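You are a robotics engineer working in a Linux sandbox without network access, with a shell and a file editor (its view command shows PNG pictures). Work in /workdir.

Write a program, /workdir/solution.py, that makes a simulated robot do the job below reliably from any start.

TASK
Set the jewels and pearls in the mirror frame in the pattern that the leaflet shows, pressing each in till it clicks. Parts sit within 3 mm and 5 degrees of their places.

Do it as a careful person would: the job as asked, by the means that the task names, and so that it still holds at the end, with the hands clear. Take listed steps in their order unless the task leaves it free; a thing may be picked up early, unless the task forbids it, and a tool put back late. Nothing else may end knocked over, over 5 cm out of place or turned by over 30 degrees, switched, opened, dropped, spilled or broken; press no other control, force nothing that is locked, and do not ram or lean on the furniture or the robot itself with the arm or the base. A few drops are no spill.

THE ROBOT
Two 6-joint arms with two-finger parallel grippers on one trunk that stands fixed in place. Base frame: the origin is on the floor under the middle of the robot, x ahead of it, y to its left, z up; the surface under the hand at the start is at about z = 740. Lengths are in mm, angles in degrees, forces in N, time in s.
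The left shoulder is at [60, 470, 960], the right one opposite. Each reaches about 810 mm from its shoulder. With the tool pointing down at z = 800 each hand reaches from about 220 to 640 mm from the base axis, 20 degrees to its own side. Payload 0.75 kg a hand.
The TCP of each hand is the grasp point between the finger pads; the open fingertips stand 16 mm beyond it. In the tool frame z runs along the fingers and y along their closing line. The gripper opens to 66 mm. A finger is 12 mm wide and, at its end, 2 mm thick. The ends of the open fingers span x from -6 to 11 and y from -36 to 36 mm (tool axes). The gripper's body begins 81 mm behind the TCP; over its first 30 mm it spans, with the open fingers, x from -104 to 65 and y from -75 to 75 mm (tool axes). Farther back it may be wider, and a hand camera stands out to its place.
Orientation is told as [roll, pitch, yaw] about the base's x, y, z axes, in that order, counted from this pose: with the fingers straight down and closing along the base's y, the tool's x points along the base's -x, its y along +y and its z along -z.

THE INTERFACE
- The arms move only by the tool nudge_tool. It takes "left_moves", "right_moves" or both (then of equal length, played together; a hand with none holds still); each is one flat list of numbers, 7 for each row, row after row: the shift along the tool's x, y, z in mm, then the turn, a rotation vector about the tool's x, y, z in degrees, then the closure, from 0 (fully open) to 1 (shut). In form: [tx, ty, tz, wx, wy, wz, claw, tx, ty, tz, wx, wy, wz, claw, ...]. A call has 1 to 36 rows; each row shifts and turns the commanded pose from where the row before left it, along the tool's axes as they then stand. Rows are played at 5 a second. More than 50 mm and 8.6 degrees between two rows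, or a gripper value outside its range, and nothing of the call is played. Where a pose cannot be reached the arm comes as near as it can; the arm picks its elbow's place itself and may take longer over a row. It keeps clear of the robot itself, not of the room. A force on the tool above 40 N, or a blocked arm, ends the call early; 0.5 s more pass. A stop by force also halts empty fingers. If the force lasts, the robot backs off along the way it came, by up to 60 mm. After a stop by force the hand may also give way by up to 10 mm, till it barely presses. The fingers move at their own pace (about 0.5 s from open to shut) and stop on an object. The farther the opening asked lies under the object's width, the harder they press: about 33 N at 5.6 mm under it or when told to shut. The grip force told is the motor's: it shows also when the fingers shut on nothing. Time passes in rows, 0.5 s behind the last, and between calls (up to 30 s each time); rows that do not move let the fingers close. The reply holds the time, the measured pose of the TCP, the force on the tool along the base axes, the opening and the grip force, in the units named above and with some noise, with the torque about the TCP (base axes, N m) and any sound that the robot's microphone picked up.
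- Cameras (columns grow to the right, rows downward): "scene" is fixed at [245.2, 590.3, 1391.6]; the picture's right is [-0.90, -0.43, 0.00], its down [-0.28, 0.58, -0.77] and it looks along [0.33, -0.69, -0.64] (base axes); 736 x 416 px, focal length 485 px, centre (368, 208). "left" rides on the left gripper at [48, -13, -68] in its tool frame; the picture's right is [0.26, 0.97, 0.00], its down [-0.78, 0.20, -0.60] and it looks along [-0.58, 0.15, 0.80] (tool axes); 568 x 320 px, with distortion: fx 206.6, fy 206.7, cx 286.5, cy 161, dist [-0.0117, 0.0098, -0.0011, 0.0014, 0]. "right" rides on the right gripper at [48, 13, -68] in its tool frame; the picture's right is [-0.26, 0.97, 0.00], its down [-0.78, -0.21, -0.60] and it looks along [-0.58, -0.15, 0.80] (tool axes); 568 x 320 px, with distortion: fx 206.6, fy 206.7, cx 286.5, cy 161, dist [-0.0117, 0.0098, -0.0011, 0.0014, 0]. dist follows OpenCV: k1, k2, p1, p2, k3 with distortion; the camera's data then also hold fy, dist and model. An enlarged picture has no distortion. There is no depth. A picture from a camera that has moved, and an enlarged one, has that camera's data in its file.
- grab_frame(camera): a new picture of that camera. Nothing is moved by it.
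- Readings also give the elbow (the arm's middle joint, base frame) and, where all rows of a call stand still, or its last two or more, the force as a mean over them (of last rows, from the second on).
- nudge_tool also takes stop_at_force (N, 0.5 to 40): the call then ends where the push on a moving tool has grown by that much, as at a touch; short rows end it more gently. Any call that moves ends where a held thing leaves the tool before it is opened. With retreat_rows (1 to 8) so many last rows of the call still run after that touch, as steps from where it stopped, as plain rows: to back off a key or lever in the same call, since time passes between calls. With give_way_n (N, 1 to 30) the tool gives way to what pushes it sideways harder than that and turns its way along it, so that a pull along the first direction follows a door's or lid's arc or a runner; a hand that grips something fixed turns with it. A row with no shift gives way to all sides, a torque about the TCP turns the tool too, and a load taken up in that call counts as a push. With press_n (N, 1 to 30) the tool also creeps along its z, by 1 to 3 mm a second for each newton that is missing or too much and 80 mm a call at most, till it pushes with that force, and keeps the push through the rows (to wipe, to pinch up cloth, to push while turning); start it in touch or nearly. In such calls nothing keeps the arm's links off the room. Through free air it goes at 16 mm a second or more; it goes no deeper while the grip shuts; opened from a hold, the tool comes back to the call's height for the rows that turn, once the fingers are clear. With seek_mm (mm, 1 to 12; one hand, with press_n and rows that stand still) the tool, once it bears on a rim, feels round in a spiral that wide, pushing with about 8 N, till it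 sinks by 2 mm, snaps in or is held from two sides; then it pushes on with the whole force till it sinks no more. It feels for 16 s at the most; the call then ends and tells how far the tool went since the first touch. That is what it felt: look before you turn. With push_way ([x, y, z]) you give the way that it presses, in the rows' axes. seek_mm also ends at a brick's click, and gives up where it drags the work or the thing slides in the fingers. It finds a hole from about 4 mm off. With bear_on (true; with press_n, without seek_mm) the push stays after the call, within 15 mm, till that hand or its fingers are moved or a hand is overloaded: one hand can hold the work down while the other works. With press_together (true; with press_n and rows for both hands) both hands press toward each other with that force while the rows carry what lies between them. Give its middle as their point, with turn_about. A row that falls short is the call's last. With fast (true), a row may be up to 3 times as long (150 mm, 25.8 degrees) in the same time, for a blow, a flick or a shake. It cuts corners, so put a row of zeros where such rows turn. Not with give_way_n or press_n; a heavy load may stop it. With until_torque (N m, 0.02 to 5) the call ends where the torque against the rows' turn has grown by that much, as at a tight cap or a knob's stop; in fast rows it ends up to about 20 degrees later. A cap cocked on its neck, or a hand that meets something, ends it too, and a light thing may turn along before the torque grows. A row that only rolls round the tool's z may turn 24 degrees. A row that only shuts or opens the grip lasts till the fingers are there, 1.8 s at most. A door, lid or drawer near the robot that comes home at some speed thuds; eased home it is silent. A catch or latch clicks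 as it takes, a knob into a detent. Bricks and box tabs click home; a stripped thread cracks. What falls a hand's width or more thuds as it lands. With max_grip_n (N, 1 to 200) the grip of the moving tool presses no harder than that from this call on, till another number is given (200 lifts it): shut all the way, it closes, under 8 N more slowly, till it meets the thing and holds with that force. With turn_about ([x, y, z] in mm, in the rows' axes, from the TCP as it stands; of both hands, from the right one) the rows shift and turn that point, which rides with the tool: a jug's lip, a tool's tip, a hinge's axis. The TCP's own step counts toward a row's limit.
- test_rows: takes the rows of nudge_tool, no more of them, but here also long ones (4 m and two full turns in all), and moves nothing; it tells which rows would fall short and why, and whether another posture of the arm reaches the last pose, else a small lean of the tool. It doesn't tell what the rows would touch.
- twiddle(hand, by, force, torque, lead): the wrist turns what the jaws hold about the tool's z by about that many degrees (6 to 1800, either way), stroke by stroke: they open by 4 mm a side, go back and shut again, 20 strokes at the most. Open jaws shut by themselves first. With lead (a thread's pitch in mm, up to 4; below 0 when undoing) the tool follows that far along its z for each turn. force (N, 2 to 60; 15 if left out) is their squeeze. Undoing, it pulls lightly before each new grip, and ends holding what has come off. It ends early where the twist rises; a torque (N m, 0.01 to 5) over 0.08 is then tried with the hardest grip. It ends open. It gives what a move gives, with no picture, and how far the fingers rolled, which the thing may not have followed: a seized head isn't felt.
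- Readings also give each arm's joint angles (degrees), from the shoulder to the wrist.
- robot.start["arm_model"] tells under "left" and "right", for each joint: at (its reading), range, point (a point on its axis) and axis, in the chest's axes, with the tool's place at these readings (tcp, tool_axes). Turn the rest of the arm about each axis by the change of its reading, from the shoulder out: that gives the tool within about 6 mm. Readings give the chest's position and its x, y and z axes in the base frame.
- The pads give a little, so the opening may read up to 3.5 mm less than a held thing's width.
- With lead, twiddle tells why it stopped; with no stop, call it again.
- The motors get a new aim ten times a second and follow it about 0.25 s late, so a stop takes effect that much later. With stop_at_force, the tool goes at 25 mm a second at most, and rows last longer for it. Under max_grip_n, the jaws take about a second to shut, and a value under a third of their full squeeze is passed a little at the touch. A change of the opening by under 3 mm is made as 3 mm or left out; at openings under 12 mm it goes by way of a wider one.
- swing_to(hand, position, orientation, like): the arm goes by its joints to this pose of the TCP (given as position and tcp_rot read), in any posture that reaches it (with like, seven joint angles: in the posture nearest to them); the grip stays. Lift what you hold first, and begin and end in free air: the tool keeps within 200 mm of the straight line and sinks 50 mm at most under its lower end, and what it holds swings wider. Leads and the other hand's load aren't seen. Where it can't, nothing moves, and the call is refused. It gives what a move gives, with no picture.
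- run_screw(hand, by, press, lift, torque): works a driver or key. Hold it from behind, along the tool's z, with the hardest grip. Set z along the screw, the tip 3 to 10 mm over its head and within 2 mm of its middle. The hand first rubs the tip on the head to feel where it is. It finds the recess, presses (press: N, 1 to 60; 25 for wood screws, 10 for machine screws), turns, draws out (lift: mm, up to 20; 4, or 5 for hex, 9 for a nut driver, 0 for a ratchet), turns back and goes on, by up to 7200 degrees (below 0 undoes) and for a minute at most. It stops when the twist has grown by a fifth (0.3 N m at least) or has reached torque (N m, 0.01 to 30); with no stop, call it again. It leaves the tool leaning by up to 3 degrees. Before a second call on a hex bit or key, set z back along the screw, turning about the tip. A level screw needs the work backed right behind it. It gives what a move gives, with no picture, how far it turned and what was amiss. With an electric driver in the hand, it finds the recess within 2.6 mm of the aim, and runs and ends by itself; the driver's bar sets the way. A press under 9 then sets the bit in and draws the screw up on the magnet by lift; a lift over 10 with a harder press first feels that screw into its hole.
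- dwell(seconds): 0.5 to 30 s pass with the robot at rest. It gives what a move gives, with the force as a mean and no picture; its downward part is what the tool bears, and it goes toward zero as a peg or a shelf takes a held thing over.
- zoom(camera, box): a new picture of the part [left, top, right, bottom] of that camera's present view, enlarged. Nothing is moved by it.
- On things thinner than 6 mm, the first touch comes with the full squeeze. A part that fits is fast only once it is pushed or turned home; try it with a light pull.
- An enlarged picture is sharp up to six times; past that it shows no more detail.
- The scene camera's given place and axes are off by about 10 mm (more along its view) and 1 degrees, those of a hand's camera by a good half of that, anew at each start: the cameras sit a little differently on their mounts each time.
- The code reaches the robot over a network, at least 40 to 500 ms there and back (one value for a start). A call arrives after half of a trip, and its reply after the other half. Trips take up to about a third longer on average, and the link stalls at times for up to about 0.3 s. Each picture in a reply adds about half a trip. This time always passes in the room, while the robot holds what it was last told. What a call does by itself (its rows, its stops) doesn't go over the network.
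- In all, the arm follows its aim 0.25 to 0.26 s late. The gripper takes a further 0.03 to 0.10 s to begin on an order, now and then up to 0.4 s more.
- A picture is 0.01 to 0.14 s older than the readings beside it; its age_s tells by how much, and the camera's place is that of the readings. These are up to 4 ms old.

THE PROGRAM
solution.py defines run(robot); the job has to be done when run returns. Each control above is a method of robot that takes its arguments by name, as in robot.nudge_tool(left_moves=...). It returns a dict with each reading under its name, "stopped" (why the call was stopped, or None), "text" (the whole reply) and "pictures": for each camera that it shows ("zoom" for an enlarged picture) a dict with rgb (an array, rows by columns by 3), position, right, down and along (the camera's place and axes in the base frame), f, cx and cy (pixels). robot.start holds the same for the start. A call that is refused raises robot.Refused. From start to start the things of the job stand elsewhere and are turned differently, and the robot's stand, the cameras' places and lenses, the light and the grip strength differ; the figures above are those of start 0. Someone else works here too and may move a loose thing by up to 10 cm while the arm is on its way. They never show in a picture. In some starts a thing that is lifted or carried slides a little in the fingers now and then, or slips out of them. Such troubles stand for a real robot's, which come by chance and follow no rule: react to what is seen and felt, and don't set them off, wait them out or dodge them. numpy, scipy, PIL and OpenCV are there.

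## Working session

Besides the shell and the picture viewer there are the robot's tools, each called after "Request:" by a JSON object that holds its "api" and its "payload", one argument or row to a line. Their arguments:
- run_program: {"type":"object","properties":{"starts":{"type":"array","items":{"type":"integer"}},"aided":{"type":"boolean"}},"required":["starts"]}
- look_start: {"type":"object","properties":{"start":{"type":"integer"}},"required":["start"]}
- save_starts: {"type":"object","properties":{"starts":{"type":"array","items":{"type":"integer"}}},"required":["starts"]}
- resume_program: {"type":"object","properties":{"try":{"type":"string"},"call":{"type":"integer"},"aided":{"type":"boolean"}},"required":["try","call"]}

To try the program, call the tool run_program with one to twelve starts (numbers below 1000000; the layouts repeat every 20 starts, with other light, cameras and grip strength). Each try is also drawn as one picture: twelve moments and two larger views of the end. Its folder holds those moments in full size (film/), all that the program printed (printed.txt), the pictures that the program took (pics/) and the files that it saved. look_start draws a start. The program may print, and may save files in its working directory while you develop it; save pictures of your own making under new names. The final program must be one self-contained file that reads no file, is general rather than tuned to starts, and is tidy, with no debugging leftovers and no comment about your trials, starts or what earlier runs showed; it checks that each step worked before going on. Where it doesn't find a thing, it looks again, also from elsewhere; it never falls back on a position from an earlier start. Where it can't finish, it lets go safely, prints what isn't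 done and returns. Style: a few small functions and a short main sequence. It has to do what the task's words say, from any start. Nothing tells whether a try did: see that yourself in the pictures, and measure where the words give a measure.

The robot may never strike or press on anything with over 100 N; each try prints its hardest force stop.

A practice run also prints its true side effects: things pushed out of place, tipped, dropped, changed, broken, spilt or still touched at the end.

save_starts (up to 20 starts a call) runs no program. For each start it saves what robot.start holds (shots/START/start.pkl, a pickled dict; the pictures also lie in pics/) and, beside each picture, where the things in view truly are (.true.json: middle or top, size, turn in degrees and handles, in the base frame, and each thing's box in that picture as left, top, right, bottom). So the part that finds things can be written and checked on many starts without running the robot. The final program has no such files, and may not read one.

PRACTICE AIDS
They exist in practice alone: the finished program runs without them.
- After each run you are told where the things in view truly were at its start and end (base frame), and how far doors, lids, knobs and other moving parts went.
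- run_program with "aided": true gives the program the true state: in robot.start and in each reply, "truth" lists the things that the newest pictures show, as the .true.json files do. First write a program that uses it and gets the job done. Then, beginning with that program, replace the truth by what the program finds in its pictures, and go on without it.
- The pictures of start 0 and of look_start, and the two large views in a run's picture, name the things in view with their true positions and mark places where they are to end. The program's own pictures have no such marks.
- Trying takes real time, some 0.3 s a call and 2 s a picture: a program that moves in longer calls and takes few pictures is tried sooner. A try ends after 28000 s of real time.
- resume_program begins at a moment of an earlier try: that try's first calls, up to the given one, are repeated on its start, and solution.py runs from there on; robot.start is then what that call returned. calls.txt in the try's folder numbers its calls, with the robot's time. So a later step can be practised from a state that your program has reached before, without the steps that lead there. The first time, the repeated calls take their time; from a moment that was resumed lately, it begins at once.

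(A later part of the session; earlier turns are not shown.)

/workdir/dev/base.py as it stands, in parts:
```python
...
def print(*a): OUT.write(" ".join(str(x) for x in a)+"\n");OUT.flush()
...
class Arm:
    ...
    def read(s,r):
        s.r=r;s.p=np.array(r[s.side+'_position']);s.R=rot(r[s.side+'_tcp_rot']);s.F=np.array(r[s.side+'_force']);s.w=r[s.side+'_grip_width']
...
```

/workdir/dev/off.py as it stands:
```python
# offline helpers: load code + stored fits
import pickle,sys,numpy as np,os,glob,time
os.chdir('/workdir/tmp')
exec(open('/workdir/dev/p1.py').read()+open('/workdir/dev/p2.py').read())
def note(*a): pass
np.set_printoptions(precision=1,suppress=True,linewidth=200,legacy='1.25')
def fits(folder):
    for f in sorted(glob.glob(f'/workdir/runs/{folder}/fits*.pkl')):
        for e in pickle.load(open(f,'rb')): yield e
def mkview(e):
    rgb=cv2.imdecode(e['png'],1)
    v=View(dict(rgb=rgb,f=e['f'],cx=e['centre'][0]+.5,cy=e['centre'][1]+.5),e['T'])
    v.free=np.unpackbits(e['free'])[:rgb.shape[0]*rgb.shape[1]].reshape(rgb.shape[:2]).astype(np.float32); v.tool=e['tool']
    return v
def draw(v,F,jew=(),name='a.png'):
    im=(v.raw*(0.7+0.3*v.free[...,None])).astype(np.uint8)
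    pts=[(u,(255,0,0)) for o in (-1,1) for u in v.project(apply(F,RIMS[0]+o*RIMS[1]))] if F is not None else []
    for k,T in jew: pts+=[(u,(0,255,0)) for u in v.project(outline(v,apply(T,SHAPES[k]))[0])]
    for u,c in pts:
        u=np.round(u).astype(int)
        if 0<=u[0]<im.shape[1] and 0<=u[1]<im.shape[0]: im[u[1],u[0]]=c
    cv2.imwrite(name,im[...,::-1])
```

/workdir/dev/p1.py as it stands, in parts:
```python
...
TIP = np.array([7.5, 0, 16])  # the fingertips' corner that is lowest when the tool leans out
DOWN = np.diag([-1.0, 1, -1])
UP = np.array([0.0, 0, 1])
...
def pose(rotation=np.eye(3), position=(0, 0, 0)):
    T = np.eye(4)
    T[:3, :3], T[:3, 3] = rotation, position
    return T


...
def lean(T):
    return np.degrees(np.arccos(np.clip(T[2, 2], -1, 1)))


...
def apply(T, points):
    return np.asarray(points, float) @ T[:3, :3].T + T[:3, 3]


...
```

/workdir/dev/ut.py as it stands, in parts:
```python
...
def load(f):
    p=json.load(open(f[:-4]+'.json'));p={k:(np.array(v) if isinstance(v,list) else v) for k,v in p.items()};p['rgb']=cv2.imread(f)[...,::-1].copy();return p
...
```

```bash
cd /workdir; cat > dev/m21.py <<'E'
exec(open('/workdir/dev/off.py').read())
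R=[]
for run in sys.argv[1:]:
  for d in sorted(glob.glob('/workdir/runs/%s_start*'%run)):
    L=pickle.load(open(d+'/log.pkl','rb')); prev=None; t0=None
    for e in L:
        s=e['side']; r=e['r']; tip=apply(e['true'],TIP); sh=np.array([60,470 if s=='left' else -470,0]); out=(tip-sh)*[1,1,0]; dist=norm(out); out/=dist; lat=np.cross(UP,out)
        F=np.array(r[s+'_force']); M=np.array(r[s+'_moment'])
        if e['tag']=='touch': t0=tip
        if e['tag']=='push' and F[2]>12 and not r['stopped'] and t0 is not None and 'snap' not in str(r.get('heard')):
            R.append((dist,lean(e['true']@pose(DOWN)),r[s+'_grip_width'],F@out,F@lat,F[2],M@lat,(tip-t0)@out,(tip-t0)@lat,(tip-t0)[2]))
R=np.array(R)
for top in (0,1):
  for lo,hi in ((400,560),(560,610),(610,650),(650,680),(680,720)):
    for f0,f1 in ((12,18),(18,40)):
        S=R[(R[:,0]>=lo)&(R[:,0]<hi)&((R[:,2]<5)==top)&(R[:,5]>=f0)&(R[:,5]<f1)]
        if len(S)>3: print('top' if top else 'hand',lo,f0,len(S),'tilt %.0f Fr %.1f±%.1f Fl %.1f Fz %.1f M %.2f  moved out %.1f side %.1f z %.1f'%(S[:,1].mean(),S[:,3].mean(),S[:,3].std(),S[:,4].mean(),S[:,5].mean(),S[:,6].mean(),*S[:,7:].mean(0)))
E
python3 dev/m21.py 015 016 018
```

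```text
hand 400 12 54 tilt 1 Fr 1.8±4.8 Fl 0.4 Fz 13.9 M 0.18  moved out 0.1 side 0.0 z -0.8
hand 560 12 92 tilt 4 Fr 3.3±7.1 Fl 0.2 Fz 14.0 M 0.13  moved out -0.0 side 0.0 z -0.9
hand 560 18 5 tilt 6 Fr -0.9±3.9 Fl 0.8 Fz 22.3 M 0.07  moved out -0.5 side -0.2 z -2.9
hand 610 12 146 tilt 19 Fr 5.0±7.3 Fl 0.2 Fz 15.0 M -0.13  moved out -0.4 side 0.0 z -1.1
hand 610 18 22 tilt 22 Fr 5.6±8.0 Fl -0.1 Fz 20.1 M -0.20  moved out -0.7 side 0.0 z -1.6
hand 650 12 185 tilt 25 Fr 7.0±8.4 Fl 0.1 Fz 14.9 M -0.19  moved out -0.8 side 0.0 z -1.0
hand 650 18 53 tilt 26 Fr 11.8±8.4 Fl -0.7 Fz 21.7 M -0.22  moved out -1.1 side -0.0 z -2.0
hand 680 12 150 tilt 34 Fr 8.4±10.7 Fl 0.2 Fz 14.7 M -0.28  moved out -1.9 side 0.0 z -1.9
hand 680 18 78 tilt 33 Fr 13.5±8.9 Fl 0.1 Fz 22.4 M -0.42  moved out -4.1 side -0.3 z -4.1
top 560 12 5 tilt 5 Fr 1.6±6.4 Fl 0.6 Fz 14.6 M 0.10  moved out -0.0 side 0.0 z -0.4
top 560 18 20 tilt 5 Fr -0.7±9.2 Fl 0.4 Fz 24.7 M 0.04  moved out 0.0 side 0.1 z -0.2
top 610 12 4 tilt 20 Fr -0.6±7.3 Fl 0.1 Fz 14.7 M -0.03  moved out -2.4 side 0.5 z -1.2
top 610 18 4 tilt 21 Fr 3.2±9.9 Fl -0.2 Fz 25.7 M -0.31  moved out -4.0 side 0.9 z -1.4
top 650 12 30 tilt 25 Fr 3.1±8.4 Fl 0.1 Fz 15.2 M -0.16  moved out -2.0 side -0.2 z -2.0
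top 650 18 77 tilt 25 Fr 7.2±10.6 Fl 0.4 Fz 25.0 M -0.13  moved out -3.7 side 0.0 z -2.3
top 680 12 18 tilt 31 Fr 6.5±8.2 Fl 0.3 Fz 14.7 M -0.09  moved out -2.8 side 0.0 z -1.3
top 680 18 36 tilt 31 Fr 5.7±9.1 Fl 0.1 Fz 23.2 M -0.19  moved out -4.5 side 0.3 z -1.3
```

```bash
cd /workdir && wc -l dev/p1.py dev/p2.py dev/dbg.py && cat dev/build.sh
```

```text
  495 dev/p1.py
  799 dev/p2.py
   52 dev/dbg.py
 1346 total
#!/bin/bash
cd /workdir
if [ "$1" = final ]; then cat dev/p1.py dev/p2.py | grep -v '#D$' > solution.py; else cat dev/p1.py dev/p2.py dev/dbg.py > solution.py; fi
python3 -m pyflakes solution.py 2>/dev/null; python3 -m py_compile solution.py; wc -l solution.py
```

```bash
cd /workdir && sed -n 1,420p dev/p2.py
```

```text
# ---------------------------------------------------------------- an arm

def tool_pose(tip, azimuth, tilt):
    """The tool with its fingertips at a point, leaning out by tilt toward the azimuth."""
    R = turn(UP * azimuth) @ turn([0, -tilt, 0]) @ DOWN
    return pose(R, np.asarray(tip, float) - R @ TIP)


def pinch_pose(base, stance, height=GRIP_HEIGHT):
    """The tool with the ends of its fingers centred on the axis of a pose, this high along it."""
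    back = (5 - 3.5 * min(1, stance.tilt / 20)) * np.cos(np.radians(stance.tilt))
    local = stance.azimuth - heading(base[:, 0])
    return base @ tool_pose(turn(UP * local) @ [-back, 0, height], local, stance.tilt)


def setting_pose(kind, held, goal, stance):
    """The tool's pose, near the stance's azimuth, that stands the held jewel on the goal."""
    spin = stance.azimuth - heading((goal @ inv(held))[:, 1]) + 90
    spin = 90 * round(spin / 90) if kind in SQUARE else spin
    return goal @ upright((0, 0, 0), spin) @ inv(held)


def zoom(robot, camera, middle, half):
    """An enlarged picture round a place (column, row), half high to each side."""
    size = np.array(robot.start["pictures"][camera]["rgb"].shape[1::-1])
    half = size / 2 * np.clip(2 * half / size[1], 1 / 6, 1)
    middle = np.clip(middle, half, size - half)
    box = np.round([*(middle - half), *(middle + half)]).astype(int).tolist()
    return robot.zoom(camera=camera, box=box)["pictures"]["zoom"]


class Belief:
    """The sockets that have clicked, and a Kalman filter for the frame's pose and the arms' offsets."""

    def __init__(self):
        self.x, self.P = np.zeros(34), spread(20, 20, 6, 3, *OFFSETS, *OFFSETS)
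        self.x[2] = TABLE + RIM_HEIGHT + 7
        self.clicked = set()

    @property
    def frame(self):
        return upright(self.x[:3], self.x[3])

    def socket(self, socket, frame=None):
        return (self.frame if frame is None else frame) @ upright((*np.multiply(socket, PITCH), 0))

    def place_frame(self, T):
        self.x[[0, 1, 3]] = T[0, 3], T[1, 3], heading(T[:, 0])

    def doubt_frame(self, mm, degrees):
        self.P[:4, :4] += spread(mm, mm, 0, degrees)

    def learn(self, H, surprise, noise):
        """Takes in a sight of the frame. A great surprise means that it has moved, or else wrong offsets."""
        def unlikely():
            return surprise @ inv(H @ self.P @ H.T + noise) @ surprise > 25

        if unlikely():
            self.doubt_frame(norm(surprise[:2]) / 2, abs(surprise[5]) / 2)
        if unlikely():
            self.P[4:, 4:] += 0.2 * spread(*OFFSETS, *OFFSETS) * H[:, 4:].any(0)
        gain = self.P @ H.T @ inv(H @ self.P @ H.T + noise)
        self.x, self.P = self.x + gain @ surprise, self.P - gain @ H @ self.P
        self.P[4:, 4:] += 0.001 * spread(*OFFSETS, *OFFSETS)

    def hear(self, sounds, tip):
        """A snap is a jewel going home at the fingertips; a pop is one next to them coming out again."""
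        for sound in re.findall("snap|pop", sounds):
            sockets = self.clicked if sound == "pop" else set(SOCKETS) - self.clicked
            self.clicked ^= set(sorted(sockets, key=lambda s: gap(self.socket(s), upright(tip)))[:1])


class Arm:
    """One arm with its hand camera. Goals are true poses; the soft joints' lag is made up for."""

    def __init__(self, robot, side, belief):
        self.robot, self.side, self.belief = robot, side, belief
        self.sign, self.slot = (1, slice(4, 19)) if side == "left" else (-1, slice(19, 34))
        model, self.joints = robot.start["arm_model"][side], [0, 1, 3, 4, 5, 6]
        self.home = np.array(model["at"])[self.joints]
        self.pivots = np.array(model["point"])[self.joints] + robot.start["chest position"]
        self.axes = unit(np.array(model["axis"])[self.joints])
        self.shoulder, elbow, wrist = self.pivots[[1, 2, 4]]
        self.upper, self.fore = norm(elbow - self.shoulder), norm(wrist - elbow)
        self.hand = norm(np.add(model["tcp"], robot.start["chest position"]) - wrist)
        self.lowest = np.degrees(np.arcsin(unit(elbow - self.shoulder)[2])) + self.home[1] - model["range"][1][1]
        self.update(robot.start)
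        self.command, self.opening, self.camera = self.read, OPEN, robot.start["pictures"][side]
        self.mount = inv(self.read) @ camera_pose(self.camera)

    def update(self, reply):
        rotation = Rotation.from_euler("xyz", reply[f"{self.side}_tcp_rot"], degrees=True).as_matrix()
        self.read = pose(rotation @ DOWN, reply[f"{self.side}_position"])
        self.angles = np.array(reply[f"{self.side}_joint angles"])[self.joints]
        self.width, self.load = reply[f"{self.side}_grip_width"], reply[f"{self.side}_force"][2]
        self.belief.hear(str(reply.get("heard")), self.tip)

    def chain(self, angles):
        """How the tool has moved from its home, and the steps that a degree of each joint gives."""
        T, pivots, axes = np.eye(4), [], []
        for pivot, axis, angle in zip(self.pivots, self.axes, angles - self.home):
            pivots.append(apply(T, pivot))
            axes.append(T[:3, :3] @ axis)
            T = T @ stepped(np.eye(4), np.r_[0, 0, 0, axis * angle], pivot)
        return T, np.hstack([np.radians(np.cross(axes, apply(self.read, TIP) - pivots)), axes]).T

    def predict(self):
        """The tool's true pose, its change with each offset, and the play that no offset explains.

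        The offsets: one for each joint, a sag of the three pitching joints, a shift and a turn.
        """
        x, (T, J) = self.belief.x[self.slot], self.chain(self.angles)
        bend = np.eye(6, 9)
        bend[[1, 2, 4], [6, 7, 8]] = J[2, [1, 2, 4]] / [10, 6, 2]
        true = self.chain(self.angles + bend @ x[:9])[0] @ inv(T) @ self.read
        true = stepped(true, np.r_[x[9:12], true[:3, :3] @ x[12:]], apply(true, TIP))
        H = np.hstack([J @ bend, np.eye(6)])
        H[3:, 12:] = true[:3, :3]
        return true, H, J @ spread(0.1, 0.1, 0.1, 0.3, 0.3, 0.3) @ J.T + spread(0.4, 0.4, 0.4, 0.2, 0.2, 0.2)

    @property
    def true(self):
        return self.predict()[0]

    @property
    def tip(self):
        return apply(self.true, TIP)

    @property
    def holding(self):
        return self.opening == 0 and self.width > 12

    @property
    def nod(self):
        """The step by which the shoulder alone lifts the fingertips a millimetre."""
        step = self.chain(self.angles)[1][:, 1]
        return step / step[2]

    def miss(self, T):
        """The step by which the tool would pass T if the shoulder alone lowered it, and its height over T."""
        step = difference(T, self.true, TIP)
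        return step - step[2] * self.nod, -step[2]

    def outward(self, T):
        return unit((T[:3, 3] - self.shoulder) * [1, 1, 0])

    def slack(self, T):
        """How much farther the wrist could reach than it has to for T."""
        return self.upper + self.fore - norm(apply(T, -self.hand * UP) - self.shoulder)

    def strain(self, T):
        """0 for an easy pose; it grows near the end of the reach and where the wrist gets straight."""
        if self.slack(T) < 20:
            return np.inf
        wrist = apply(T, -self.hand * UP) - self.shoulder
        reach = norm(wrist)
        rise = np.arcsin(wrist[2] / reach) + np.arccos(
            (self.upper ** 2 + reach ** 2 - self.fore ** 2) / (2 * self.upper * reach))
        forearm = unit(wrist - self.upper * (np.cos(rise) * unit(wrist * [1, 1, 0]) + np.sin(rise) * UP))
        spare, bend = np.degrees(rise) - self.lowest, np.degrees(np.arccos(forearm @ T[:3, 2]))
        if spare < 5 or bend < 16 or T[2, 2] > forearm[2] * (forearm @ T[:3, 2]) - 0.03:
            return np.inf
        return 2 * max(0, 8 - spare) + 0.5 * max(0, 30 - bend)

    def play(self, path, rest=0):
        """Moves the command through (pose, mm a row) pairs; True if nothing stopped the arm."""
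        rows, claw = [], 1 - self.opening / OPEN
        for goal, pace in path:
            step = difference(goal, self.command, (0, 0, 0))
            count = int(np.ceil(max(1, norm(step[:3]) / pace, norm(step[3:]) / 7)))
            for _ in range(count):
                R = self.command[:3, :3]
                rows.append([*(step[:3] / count) @ R, *(step[3:] / count) @ R, claw])
                self.command = stepped(self.command, step / count, self.command[:3, 3])
        rows += [[0, 0, 0, 0, 0, 0, claw]] * rest
        for first in range(0, len(rows), 36):
            reply = self.robot.nudge_tool(**{f"{self.side}_moves": np.ravel(rows[first:first + 36]).tolist()})
            self.update(reply)
            trace(self, reply)  #D
            if reply["stopped"] or "out of reach" in reply["text"]:
                self.command = self.read
                return False
        return True

    def grip(self, opening):
        self.opening = opening
        self.play([], rest=3)

    def rise(self, z):
        for _ in range(4):
            if self.tip[2] < z:
                self.play([(nudged(self.command, (z + 10 - self.tip[2]) * self.nod), 14)])

    def lower(self, z):
        for _ in range(4):
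            if self.tip[2] > z + 1.5:
                self.play([(nudged(self.command, min(-1.5, 0.8 * (z - self.tip[2])) * self.nod), 3)])

    def travel(self, T, height, pace=35):
        """Goes up to the height, across to over T, and stays there."""
        above = shifted(T, max(0, height + 4 - apply(T, TIP)[2]) * UP)
        above = shifted(above, np.clip(self.slack(above) - 25, 0, SAG) * UP)
        for attempt in range(4):
            held = self.holding
            self.rise(height)
            if attempt == 2:
                self.swing_home()
            if self.play([(nudged(self.read, difference(above, self.true, TIP)), pace)]) or held != self.holding:
                return
        raise Stuck(f"the {self.side} arm can't get to {apply(T, TIP).round()}")

    def swing_home(self):
        """Takes the arm by its joints out of a posture in which straight moves fail."""
        start = [self.robot.start[f"{self.side}_{name}"] for name in ("position", "tcp_rot", "joint angles")]
        self.update(self.robot.swing_to(hand=self.side, position=start[0], orientation=start[1], like=start[2]))
        self.command = self.read

    def settle(self, T, height, tolerance, tries=5):
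        """Comes to rest this high over T, from the same side each time so that the joints' friction repeats."""
        out = self.outward(T)
        for gain in (1, 0.8, 0.5, 0.4, 0.4)[:tries]:
            goal = nudged(self.command, gain * (difference(T, self.true, TIP) + height * self.nod))
            start = nudged(goal, np.r_[22 * UP - 5 * out + 4 * np.cross(UP, out), goal[:3, :3] @ [1, 0, 1]])
            if not self.play([(start, 25), (shifted(goal, 8 * UP), 8), (goal, 4)], rest=1):
                return
            aside, over = self.miss(T)
            if norm(aside[:2]) < tolerance and norm(aside[3:]) < 1.5 and -2.5 < over - height < 5:
                return

    def touch(self, z):
        """Goes down till the tool bears on something near height z."""
        command, top, nod = self.command, self.tip[2], self.nod
        for down in np.arange(2.5, top - z + 10, 2.5):
            if not self.play([(nudged(command, -down * nod), 3)]):
                return Contact(self.command, self.tip[2])
            if down - (top - self.tip[2]) > (3 if self.tip[2] < z + 2.5 else 7):
                break
        return Contact(nudged(command, (self.tip[2] - top) * nod), self.tip[2])

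    def loaded(self, T, force, way=-UP):
        """The command for a tool that came down on T to go on along way and to exert this force.

        Each joint is asked for its share of the force, and for its friction where it turns back.
        """
        home, J = self.chain(self.angles)
        before, after = (np.sign(np.linalg.solve(J, np.r_[v, 0, 0, 0])) for v in (-UP, way))
        extra = np.degrees(force @ J[:3]) / STIFFNESS + FRICTION * (after - before)
        return self.chain(self.angles + extra)[0] @ inv(home) @ T

    def push(self, contact, force):
        """Bears straight down on what was touched, following it as it sinks; True unless stopped."""
        sunk = shifted(contact.command, min(0, self.tip[2] - contact.z) * UP)
        return self.play([(self.loaded(sunk, -force * UP), 6)], rest=2)

    def shove(self, contact, shift, down):
        """Drags what the fingertips are hooked in, with just the force it takes; gives how far they took it."""
        start, moved, force = self.tip, np.zeros(3), 3
        for _ in range(30):
            rest = shift - moved
            if rest @ unit(shift) < 2.5 or force > 25:
                break
            way = unit(rest)
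            goal = shifted(contact.command, moved + min(norm(rest), 7) * way)
            went = self.play([(self.loaded(goal, force * way - down * UP, way), 8)])
            step = (self.tip - start) * [1, 1, 0] - moved
            if not went or norm(step) > 20:
                break
            moved = moved + step
            force, down = force + 1.5 * (norm(step) < 3), min(down + 1.5 * (self.tip[2] > start[2] + 1), 12)
        self.play([(shifted(contact.command, (self.tip - start) * [1, 1, 0]), 10)])
        return moved

    def look(self, centre=None, radius=None):
        """A picture of the whole view, or of the surroundings of a point, with the fingers masked."""
        true, size = self.true, np.array(self.camera["rgb"].shape[1::-1])
        middle, half = size / 2, size[1] / 2
        if centre is not None:
            middle = View(self.camera, true @ self.mount).project(centre)
            half = self.camera["f"] * radius / max(apply(inv(true @ self.mount), centre)[2], 30)
        view = View(zoom(self.robot, self.side, middle, half), true @ self.mount)
        view.tool = true  #D
        for sign in (-1, 1):
            view.hide(apply(true, finger_shape(sign, self.width, range(0, 80, 6))))
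            view.hide(apply(true, finger_shape(sign, self.width, range(46, 80, 6), 0.42)))
        return view

    def park(self, x=265, height=65, azimuth=-40):
        self.travel(tool_pose((x, self.sign * 330, TABLE + height), self.sign * azimuth, 0), TABLE + min(height, 60))

    def calibrate(self):
        """Measures where the camera truly sits on the hand. Shadows can mislead, so two views have to agree."""
        found = []
        for place in ((240, 60, 30), (250, 60, -70), (265, 35, -40), (260, 45, -10), (290, 55, -40), (240, 80, 10)):
            self.park(*place)
            view = self.look(apply(self.true, (2, 0, TIP[2])), 36)
            view.free[:], view.T, view.eye = 1, self.mount, self.mount[:3, 3]
            mount = find_mount(view, self.width)
            note("mount", mount if mount is None else mount[:3, 3])  #D
            if mount is not None:
                if any(norm((mount - other)[:3, 3]) < 0.5 for other in found):
                    self.mount = mount
                    return self.park()
                found.append(mount)
        raise Stuck(f"the {self.side} camera doesn't make out its fingertips")


# ---------------------------------------------------------------- the job

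class Job:
    def __init__(self, robot):
        self.robot, self.belief = robot, Belief()
        self.arms = [Arm(robot, side, self.belief) for side in ("left", "right")]
        self.active, self.scene_error, self.home, self.origin = None, np.zeros(3), None, None
        self.pattern, self.filled, self.loose, self.misses, self.vacated = {}, set(), [], [], []

    @property
    def ground(self):
        return self.belief.x[2] - RIM_HEIGHT

    @property
    def safe(self):
        return self.belief.x[2] + CARRY_HEIGHT

    def seated(self, socket):
        return Jewel(self.pattern[socket], shifted(self.belief.socket(socket), -SEAT_DEPTH * UP))

    def on_frame(self, place, margin=0):
        return abs(apply(inv(self.belief.frame), place)[:2]).max() < HALF_FRAME + margin

    def use(self, arm):
        """Gets the other arm out of the way."""
        if self.active not in (None, arm):
            self.active.park()
        self.active = arm

    # ---- looking

    def scene(self, centre=None, radius=None):
        """The scene camera's picture, or an enlarged part of it round a point."""
        T = shifted(camera_pose(self.robot.start["pictures"]["scene"]), self.scene_error)
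        if centre is None:
            return View(self.robot.grab_frame(camera="scene")["pictures"]["scene"], T)
        whole = View(self.robot.start["pictures"]["scene"], T)
        return View(zoom(self.robot, "scene", whole.project(centre), whole.f * radius / norm(centre - whole.eye)), T)

    def lookouts(self, spots=(None,)):
        """Wide views of the work: the scene camera's of these spots, then each hand's from high up."""
        self.use(None)
        for spot in spots:
            yield self.scene(spot, 210)
        for (x, y, azimuth, tilt), arm in itertools.product(((530, 230, -15, 4), (480, 90, -25, 16)), self.arms):
            self.use(arm)
            arm.opening = OPEN
            arm.travel(tool_pose((x, arm.sign * y, TABLE + 150), arm.sign * azimuth, tilt), self.safe)
            yield arm.look()

    def read_leaflet(self):
        for view in self.lookouts():
            for spot in colourful_spots(view):
                pattern = read_pattern(View(zoom(self.robot, self.active.side if self.active else "scene", spot, 65)))
                if pattern:
                    self.pattern = pattern
                    note("pattern", [pattern[s] for s in SOCKETS])  #D
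                    return
        raise Stuck("the leaflet's pattern can't be read")

    def locate_frame(self):
        for view in self.lookouts():
            frame = find_frame(view, self.belief.x[2] - SEAT_DEPTH)
            if frame is not None:
                self.belief.place_frame(frame)
                self.belief.doubt_frame(8, 3)
                return
        raise Stuck("the frame can't be found")

    def see_frame(self, arm, view, guess=None):
        """Fits the rims in a hand's view and learns from it: the frame as it lies by the hand, or None."""
        true, sensitivity, play = arm.predict()
        tip, frame, H = apply(true, TIP), self.belief.frame, np.zeros((6, 34))
        H[:3, :3], H[:, arm.slot] = np.eye(3), -sensitivity
        H[:, 3] = np.r_[np.radians(np.cross(UP, tip - frame[:3, 3])), UP]
        for socket in self.filled:
            shape = SHAPES[self.pattern[socket]] * [1.04, 1.04, 1] - 0.7 * SEAT_DEPTH * UP
            view.hide(apply(self.belief.socket(socket, guess), shape))
        cov = 2 * (H @ self.belief.P @ H.T + play) + spread(1.5, 1.5, 1, 0.4, 0.4, 0.4)
        found = fit_frame(view, frame if guess is None else guess, tip, cov)
        if found.support < 0.48:
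            freer = fit_frame(view, found.pose, tip, spread(6, 6, 6, 4, 4, 4))
            found = freer if freer.support > found.support + 0.03 else found
        surprise = difference(found.pose, frame, apply(inv(frame), tip))
        note("   frame", surprise, found.support, picture(view, found.pose))  #D
        if found.support < 0.38:
            return None
        self.belief.learn(H, surprise, play + inv(found.information + 1e-3 * np.eye(6)))
        return arm.true @ inv(true) @ found.pose

    def sight_frame(self, arm):
        """Finds the frame afresh with a hand's camera, from above and then from close by."""
        self.use(arm)
        for attempt, (back, height) in enumerate(((50, 90), (10, 70), (80, 120), (30, 100), (0, 110))):
            if attempt == 3:
                self.locate_frame()
                self.use(arm)
            self.visit(arm, back, height)
            if self.see_frame(arm, arm.look()) is None:
                self.belief.doubt_frame(5, 2)
                view = arm.look()
                guess = find_frame(view, self.belief.x[2] - SEAT_DEPTH)
                if guess is None:
                    continue
                quarters = round((self.belief.x[3] - heading(guess[:, 0])) / 90)
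                if self.see_frame(arm, view, guess @ upright(SEAT_DEPTH * UP, 90 * quarters)) is None:
                    continue
            self.visit(arm, 40 - 10 * attempt, CARRY_HEIGHT)
            if self.see_frame(arm, arm.look()) is not None:
                return
        raise Stuck("the hand's camera doesn't make out the frame")
```

```bash
cd /workdir && sed -n 420,860p dev/p2.py
```

```text
    def visit(self, arm, back, height):
        """Takes the hand over the frame, on the line from its middle to the shoulder."""
        way = arm.outward(self.belief.frame)
        for tilt, more in sorted(itertools.product(TILTS, (0, 30, 60, 90)), key=sum):
            T = tool_pose(self.belief.x[:3] - (back + more) * way + height * UP, heading(way), tilt)
            if arm.strain(shifted(T, SAG * UP)) < 2:
                return arm.travel(T, self.safe)
        raise Stuck("the frame is out of reach")

    def see_jewel(self, arm, jewel, cov, yaws=(0,), view=None):
        """The jewel as the hand's camera finds it near the given pose, or None."""
        def merit(fitted):
            off_centre = abs(apply(inv(arm.true) @ fitted.pose, 9 * UP)[1])
            return fitted.support - 0.15 * off_centre * arm.holding

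        view = view or arm.look(apply(jewel.pose, 9 * UP), 22 + 3 * np.sqrt(cov[0, 0]))
        found = fit_jewel(view, jewel.kind, jewel.pose, cov, yaws)
        if found.support < 0.45:
            freer = fit_jewel(view, jewel.kind, jewel.pose, 9 * cov, yaws)
            found = freer if merit(freer) > merit(found) + 0.08 else found
        note("   jewel", found.pose[:3, 3], found.step, found.support, "in hand", (inv(arm.true) @ found.pose)[:3, 3], picture(view, None, [(jewel.kind, found.pose)]), truth(self.robot, jewel.kind, arm, False))  #D
        return Jewel(jewel.kind, found.pose) if found.support > 0.2 else None

    def spot(self, view):
        """Brings the list of loose jewels up to date with what a view shows."""
        found = [Jewel(kind, upright(place, self.belief.x[3])) for kind, place in find_jewels(view, self.ground)
                 if view.faces(place) and not self.on_frame(place)]
        found = [j for j in found if not any(same(j, self.seated(s), 35) for s in self.filled)]
        self.loose = found + [j for j in self.loose if not any(same(j, f) for f in found)
                              and (self.on_frame(j.pose[:3, 3]) or not view.shows(j.pose[:3, 3]))]
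        note("   spot", len(self.loose), [(j.kind[:2], *j.pose[:2, 3].round().astype(int).tolist()) for j in found], picture(view, None))  #D

    def survey(self, kinds):
        """Lists the loose jewels, looking from more places till those that are needed are seen."""
        needed = Counter(kind for s, kind in self.pattern.items() if kind in kinds and s not in self.filled)
        spots = [np.array([530, y, self.ground]) for y in (0, 250, -250)]
        self.loose = [j for j in self.loose if self.on_frame(j.pose[:3, 3])]
        for count, view in enumerate(self.lookouts(spots), 1):
            self.spot(view)
            if count >= len(spots) and not needed - Counter(j.kind for j in self.loose if not self.doubted(j)):
                return

    def doubted(self, jewel):
        """How often a jewel has been tried for in vain at this place."""
        return sum(same(j, jewel, 20) for j in self.misses)

    # ---- planning

    def stances(self, arm, base, opening, square):
        """For each tilt, the best way to pinch at base, clear of the frame and the jewels, and square to it if told."""
        radial, yaw = heading(arm.outward(base)), heading(base[:, 0])
        if square:
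            azimuths = radial + (yaw - radial) % 90 - np.array([0, 90])
        else:
            azimuths = radial + np.array([0, -15, 15, -30, 30, -45, 45])
        hand = np.vstack([finger_shape(s, opening, (0, 8, 16, 24)) for s in (-1, 1)]
                         + [[[66, y - arm.sign * 13, -55] for y in (-22, 0, 22)]])
        others = self.loose + [self.seated(s) for s in self.filled]
        tops = np.array([j.pose[:3, 3] + 21 * UP for j in others if gap(j.pose, base) > 15]
                        + [self.belief.socket(np.multiply(s, 1.08))[:3, 3] - 3 * UP for s in SOCKETS])

        def rate(azimuth, tilt):
            T = pinch_pose(base, Stance(0, azimuth, tilt))
            offsets = apply(T, hand)[:, None] - tops
            room = np.maximum(norm(offsets[..., :2], axis=-1) - 13, offsets[..., 2]).min()
            strain = max(arm.strain(T), arm.strain(shifted(T, CARRY_HEIGHT * UP)))
            return Stance(strain + tilt / 2 + tilt ** 2 / 60 + 0.06 * abs(azimuth - radial) + 3 * max(0, 4 - room),
                          azimuth, tilt)

        return [min(rate(azimuth, tilt) for azimuth in azimuths) for tilt in TILTS]

    def easiest(self, T, square=False):
        """The stance and arm that bring shut fingertips to T most easily."""
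        options = [(min(self.stances(arm, T, 0, square)), arm) for arm in self.arms]
        return min(options, key=lambda option: option[0].cost - 3 * (option[1] is self.active))

    def carry_plan(self, arm, jewel, target):
        """The cost and the two stances, of equal tilt, to take the jewel and to stand it on the target."""
        pairs = zip(self.stances(arm, jewel.pose, WIDE, jewel.kind in SQUARE),
                    self.stances(arm, target, LOOSE, jewel.kind in SQUARE))
        return min((min(a.cost + b.cost, TOO_FAR), a, b) for a, b in pairs)

    def moves(self, kind):
        """The cheapest pairing of this kind's loose jewels and empty sockets, in the order to do it in."""
        jewels = [j for j in self.loose if j.kind == kind]
        sockets = [s for s in SOCKETS if self.pattern[s] == kind and s not in self.filled]
        if not jewels:
            return []
        costs = np.array([[[self.carry_plan(arm, j, self.belief.socket(s))[0] for arm in self.arms]
                           for s in sockets] for j in jewels])
        doubts = np.array([[100 * self.doubted(j) + max(0, gap(j.pose, self.belief.frame) - 350)] for j in jewels])
        moves = [Move(costs[j, s].min(), self.arms[costs[j, s].argmin()], jewels[j], sockets[s])
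                 for j, s in zip(*linear_sum_assignment(costs.min(2) + doubts))]
        return sorted(moves, key=lambda m: (m.cost == TOO_FAR, not self.on_frame(m.jewel.pose[:3, 3]),
                                            m.arm is not self.active, -m.cost))

    def nearest_sockets(self, kind):
        return sorted((s for s in SOCKETS if self.pattern[s] == kind), key=lambda s: self.belief.socket(s)[0, 3])

    def slide_plan(self, socket, wanted):
        """The cost, shift, stance and arm to slide the frame by a socket without turning it much.

        A socket that leads is drawn the whole way. Any other is moved along its line through the
        frame's middle, and only part of the way if that line points aside.
        """
        hook = self.belief.socket(socket)[:3, 3]
        line = unit(hook - self.belief.x[:3])
        cosine = line @ unit(wanted)
        shift = wanted if cosine > 0.9 else norm(wanted) * cosine ** 5 * line
        stance, arm = max((self.easiest(upright(end, heading(shift)), square=True) for end in (hook, hook + shift)),
                          key=lambda option: option[0])
        return norm(np.cross(wanted, line)) + 0.2 * stance.cost, socket, shift, stance, arm

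    # ---- handling

    def approach(self, arm, jewel, target):
        """Takes the open hand near the jewel and finds it there: the jewel as it stands now, or None."""
        T = pinch_pose(jewel.pose, self.carry_plan(arm, jewel, target)[1])
        arm.opening = WIDE
        arm.travel(shifted(T, (self.safe + 6 - apply(T, TIP)[2]) / T[2, 2] * T[:3, 2]), self.safe)
        self.spot(arm.look())
        jewel = min((j for j in self.loose if same(j, jewel, 35)), key=lambda j: gap(j.pose, jewel.pose), default=jewel)
        self.loose = [j for j in self.loose if not same(j, jewel)]
        askew = 6 if self.on_frame(jewel.pose[:3, 3]) else 0.7
        return self.see_jewel(arm, jewel, spread(4, 4, 2, askew, askew, 8), YAWS[jewel.kind])

    def take(self, arm, jewel, target):
        """Picks the jewel up, to be stood on the target: its pose in the hand and the stance there, or None."""
        jewel = self.approach(arm, jewel, target)
        if jewel is None:
            return None
        cost, stance, setting = self.carry_plan(arm, jewel, target)
        note("take", jewel.kind, cost, stance, setting)  #D
        if cost == TOO_FAR:
            return None
        arm.settle(pinch_pose(jewel.pose, stance), 14, 4, tries=1)
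        for attempt in range(5):
            jewel = self.see_jewel(arm, jewel, spread(2, 2, 1.5, 0.7, 0.7, 2))
            if jewel is None:
                return None
            T = pinch_pose(jewel.pose, stance)
            miss = difference(T, arm.true, TIP)
            note("   miss", miss)  #D
            if norm(miss[:2]) < 1.6 + 0.3 * attempt and abs(miss[2] + 0.5) < 1.4 + 0.2 * attempt:
                break
            arm.settle(T, 3, 1.2, tries=3)
            arm.lower(apply(T, TIP)[2])
        arm.grip(0)
        if not arm.holding:
            return None
        self.origin = arm.true
        self.vacated.append(upright(jewel.pose[:3, 3]))
        jewel = self.see_jewel(arm, jewel, spread(1.5, 1.5, 1, 0.7, 0.7, 6)) or jewel
        return inv(arm.true) @ jewel.pose, setting

    def aim(self, arm, kind, held, socket, stance):
        """Holds the jewel just over its socket: its pose in the hand and the socket's pose, or None if it's lost."""
        goal, height = self.belief.socket(socket), 12
        for attempt in range(6):
            tolerance, tries = (0.7, 5) if height < 12 else (4, 1)
            arm.settle(setting_pose(kind, held, goal, stance), height, tolerance, tries)
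            if not arm.holding:
                return None
            view = arm.look(apply(arm.true @ held, 5 * UP), 36)
            jewel = self.see_jewel(arm, Jewel(kind, arm.true @ held), spread(0.3, 0.3, 2, 0.7, 0.7, 2), view=view)
            held = inv(arm.true) @ jewel.pose if jewel else held
            frame = self.see_frame_past(arm, kind, held, view if height < 12 else arm.look())
            if frame is None:
                self.belief.doubt_frame(3, 1)
                frame = self.see_frame_past(arm, kind, held, arm.look())
            if frame is None:
                self.sight_frame(arm)
                goal, height = self.belief.socket(socket), 12
                arm.travel(setting_pose(kind, held, goal, stance), self.safe, 25)
                continue
            goal = shifted(self.belief.socket(socket, frame), -CREEP * arm.outward(goal))
            aside, over = arm.miss(setting_pose(kind, held, goal, stance))
            _m = inv(goal) @ arm.true @ held  #D
            note("   foot", _m[:3, 3], np.degrees(_m[:2, 2]), "aside", aside, "grip height", apply(inv(held), TIP))  #D
            if height < 12 and norm(aside[:2]) < 0.75 + 0.1 * attempt and over < 11:
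                return held, goal
            height = 5
        return (held, goal) if height < 12 else None

    def see_frame_past(self, arm, kind, held, view):
        view.hide(apply(arm.true @ held, SHAPES[kind] * 1.05))
        return self.see_frame(arm, view)

    def insert(self, arm, socket, held, stance):
        """Stands the held jewel in its socket, presses it and lets go; False if it didn't get there."""
        kind = self.pattern[socket]
        arm.travel(setting_pose(kind, held, self.belief.socket(socket), stance), self.safe, 25)
        for _ in range(3):
            arm.rise(self.belief.x[2] + 12)
            aimed = arm.holding and self.aim(arm, kind, held, socket, stance)
            if not aimed:
                return False
            held, goal = aimed
            contact = arm.touch(apply(setting_pose(kind, held, goal, stance), TIP)[2] - 2)
            note("   touched", (inv(goal) @ arm.true @ held)[:3, 3])  #D
            if gap(arm.true @ held, goal) < 3:
                arm.push(contact, 9)
            self.belief.doubt_frame(1.5, 0.6)
            note("   sunk", (inv(goal) @ arm.true @ held)[:3, 3], truth(self.robot, kind, arm))  #D
            if (inv(goal) @ arm.true @ held)[2, 3] < -1.2 or socket in self.belief.clicked:
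                break
            arm.push(contact, 0)
        self.press(arm, contact, socket, 24)
        note("   pressed", socket in self.belief.clicked, truth(self.robot, kind, arm))  #D
        arm.opening = LOOSE
        arm.push(contact, 0)
        return True

    def press(self, arm, contact, socket, limit):
        """Pushes harder and harder till the socket clicks or the force is at its limit, then eases off."""
        for force in range(16, 46, 4):
            if socket in self.belief.clicked or arm.load > limit or not arm.push(contact, force):
                break
        arm.push(contact, 7)

    def press_home(self, socket):
        """Presses on a jewel that sits in its socket with the shut fingertips."""
        stance, arm = self.easiest(self.belief.socket(socket))
        top = SHAPES[self.pattern[socket]][:, 2].max() - 2
        self.use(arm)
        arm.opening = LOOSE
        arm.travel(pinch_pose(self.belief.socket(socket), stance, top), self.safe)
        arm.settle(pinch_pose(self.belief.socket(socket), stance, top), 10, 4, tries=1)
        T = pinch_pose(self.belief.socket(socket, self.see_frame(arm, arm.look())), stance, top)
        arm.opening = 0
        arm.settle(T, 5, 1)
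        contact = arm.touch(apply(T, TIP)[2])
        self.press(arm, contact, socket, 28)
        note("   pressed home", socket in self.belief.clicked, picture(arm.look(arm.tip, 40), None))  #D
        self.belief.doubt_frame(1.5, 0.6)
        arm.rise(self.safe)

    def let_go(self, arm):
        """Puts back what the hand still holds, opens it and lifts it clear."""
        if arm.holding:
            arm.travel(self.origin, self.safe, 25)
            arm.settle(self.origin, 6, 2, tries=2)
            arm.touch(apply(self.origin, TIP)[2])
        arm.grip(max(arm.width, LOOSE))
        arm.rise(self.safe)

    def lay_aside(self, jewel):
        """Takes a jewel that lies askew on the frame to a free place on the mat, where it stands upright."""
        spots = [T for T in self.vacated
                 if not self.on_frame(T[:3, 3], 40) and all(gap(T, j.pose) > 45 for j in self.loose)]
        if not spots or self.doubted(jewel) > 3:
            raise Stuck(f"a {jewel.kind} jewel lies askew on the frame")
        spot, arm = min(itertools.product(spots, self.arms), key=lambda o: self.carry_plan(o[1], jewel, o[0])[0])
        note("===== aside", arm.side, jewel.kind, jewel.pose[:3, 3], spot[:3, 3])  #D
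        self.use(arm)
        taken = self.take(arm, jewel, spot)
        if taken is None:
            self.misses.append(jewel)
            self.loose.append(jewel)
        else:
            self.origin = setting_pose(jewel.kind, taken[0], spot, taken[1])
            self.loose.append(Jewel(jewel.kind, self.origin @ taken[0]))
        self.let_go(arm)

    def set_jewel(self, arm, jewel, socket):
        """Takes one jewel to its socket and presses it in. One that doesn't click counts as loose again."""
        self.use(arm)
        note("=====", arm.side, jewel.kind, jewel.pose[:2, 3], socket)  #D
        taken = self.take(arm, jewel, self.belief.socket(socket))
        if taken is None:
            self.misses.append(jewel)
        if taken is None or not self.insert(arm, socket, *taken):
            note("LOST", truth(self.robot, None, arm), picture(arm.look(), None))  #D
            return self.let_go(arm)
        self.filled.add(socket)
        arm.rise(self.safe)
        for doubtful in sorted(self.filled - self.belief.clicked):
            for _ in range(3):
                if doubtful not in self.belief.clicked:
                    self.press_home(doubtful)
        self.loose += [self.seated(s) for s in self.filled - self.belief.clicked]
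        self.filled &= self.belief.clicked
        note("RESULT", socket, socket in self.filled, truth(self.robot, jewel.kind, arm))  #D

    def set_all(self, kind, leave=()):
        """Fills the sockets of one kind, but for those to leave; tries again for jewels that were missed or lost."""
        wanted, slid = {s for s in SOCKETS if self.pattern[s] == kind and s not in leave}, False
        for _ in range(len(wanted) + 8):
            if wanted <= self.filled:
                return
            if not any(j.kind == kind and not self.doubted(j) for j in self.loose):
                self.survey([kind])
            moves = [move for move in self.moves(kind) if move.socket in wanted]
            if moves and self.on_frame(moves[0].jewel.pose[:3, 3]):
                self.lay_aside(moves[0].jewel)
            elif moves and moves[-1].cost == TOO_FAR and not slid:
                self.slide_frame(WORK_SPOT, 5)
                slid = True
            elif moves and moves[0].cost < TOO_FAR:
                self.set_jewel(*moves[0][1:])
            else:
                self.loose = [j for j in self.loose if j.kind != kind]
        if not wanted <= self.filled:
            raise Stuck(f"not every {kind} jewel could be set")

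    def slide_frame(self, goal, tolerance):
        """Hooks the shut fingers into an empty socket and slides the frame's middle to the goal."""
        for attempt in range(5):
            wanted = np.r_[goal - self.belief.x[:2], 0]
            note("===== slide", wanted, self.belief.x[:4])  #D
            if norm(wanted) < tolerance:
                return
            _, socket, shift, stance, arm = min(self.slide_plan(s, wanted) for s in SOCKETS if s not in self.filled)
            note("   hook", socket, shift, stance, arm.side)  #D
            self.use(arm)
            arm.opening = LOOSE
            arm.travel(pinch_pose(self.belief.socket(socket), stance), self.safe)
            hook = self.belief.socket(socket, self.see_frame(arm, arm.look()))
            arm.opening = 0
            arm.settle(pinch_pose(hook, stance, -SEAT_DEPTH), 9, 2.5)
            moved = arm.shove(arm.touch(hook[2, 3] - SEAT_DEPTH), shift + HOOK_PLAY * unit(shift), 6 + attempt)
            self.belief.x[:2] += moved[:2] * (1 - HOOK_PLAY / max(norm(moved), HOOK_PLAY))
            self.belief.doubt_frame(6, 3)
            arm.rise(self.safe)
            arm.opening = LOOSE
            self.sight_frame(arm)
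        if norm(goal - self.belief.x[:2]) > NEAR_ENOUGH:
            raise Stuck("the frame doesn't slide")

    def get_ready(self):
        """Measures the cameras, reads the leaflet and finds the frame."""
        for arm in self.arms:
            arm.calibrate()
        self.read_leaflet()
        self.locate_frame()
        rough = self.belief.frame
        for arm in self.arms:
            self.sight_frame(arm)
        self.scene_error = (self.belief.frame - rough)[:3, 3] * [1, 1, 0]
        self.home = self.belief.x[:2].copy()

    @property
    def displaced(self):
        return self.home is not None and norm(self.home - self.belief.x[:2]) > NEAR_ENOUGH

    def finish(self):
        """Lets go, puts the frame back if it is still out of its place, and takes the hands clear."""
        with suppress(Stuck, self.robot.Refused):
            if self.active:
                self.let_go(self.active)
            if self.displaced and len(self.filled) < len(SOCKETS):
                self.slide_frame(self.home, 15)
        with suppress(Stuck, self.robot.Refused):
            self.use(None)

    def report(self):
        left = [f"{self.pattern.get(s, 'jewel')} at {s}" for s in SOCKETS if s not in self.belief.clicked]
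        left += ["putting the frame back"] * int(self.displaced)
        print(f"Not done: {', '.join(left)}." if left else "Every jewel has clicked in its place.")


def run(robot):
    job = Job(robot)
    try:
        job.get_ready()
        job.slide_frame(WORK_SPOT, 9)
        job.survey(STEPS)
        hooks = job.nearest_sockets(STEPS[-1])[:2]  # these stay empty, to slide the frame back by
        for kind in STEPS:
            job.set_all(kind, leave=hooks)
        job.slide_frame(job.home, 15)
        for kind in STEPS:
            job.set_all(kind)
    except (Stuck, robot.Refused) as reason:
        print(f"Stopped: {reason}.")
        note("! Stopped", reason)  #D
    job.finish()
    job.report()
    note("END", sorted(set(SOCKETS) - job.belief.clicked), job.belief.x[:4], truth(robot, None, None), picture(job.scene(job.belief.x[:3], 150), None))  #D
```

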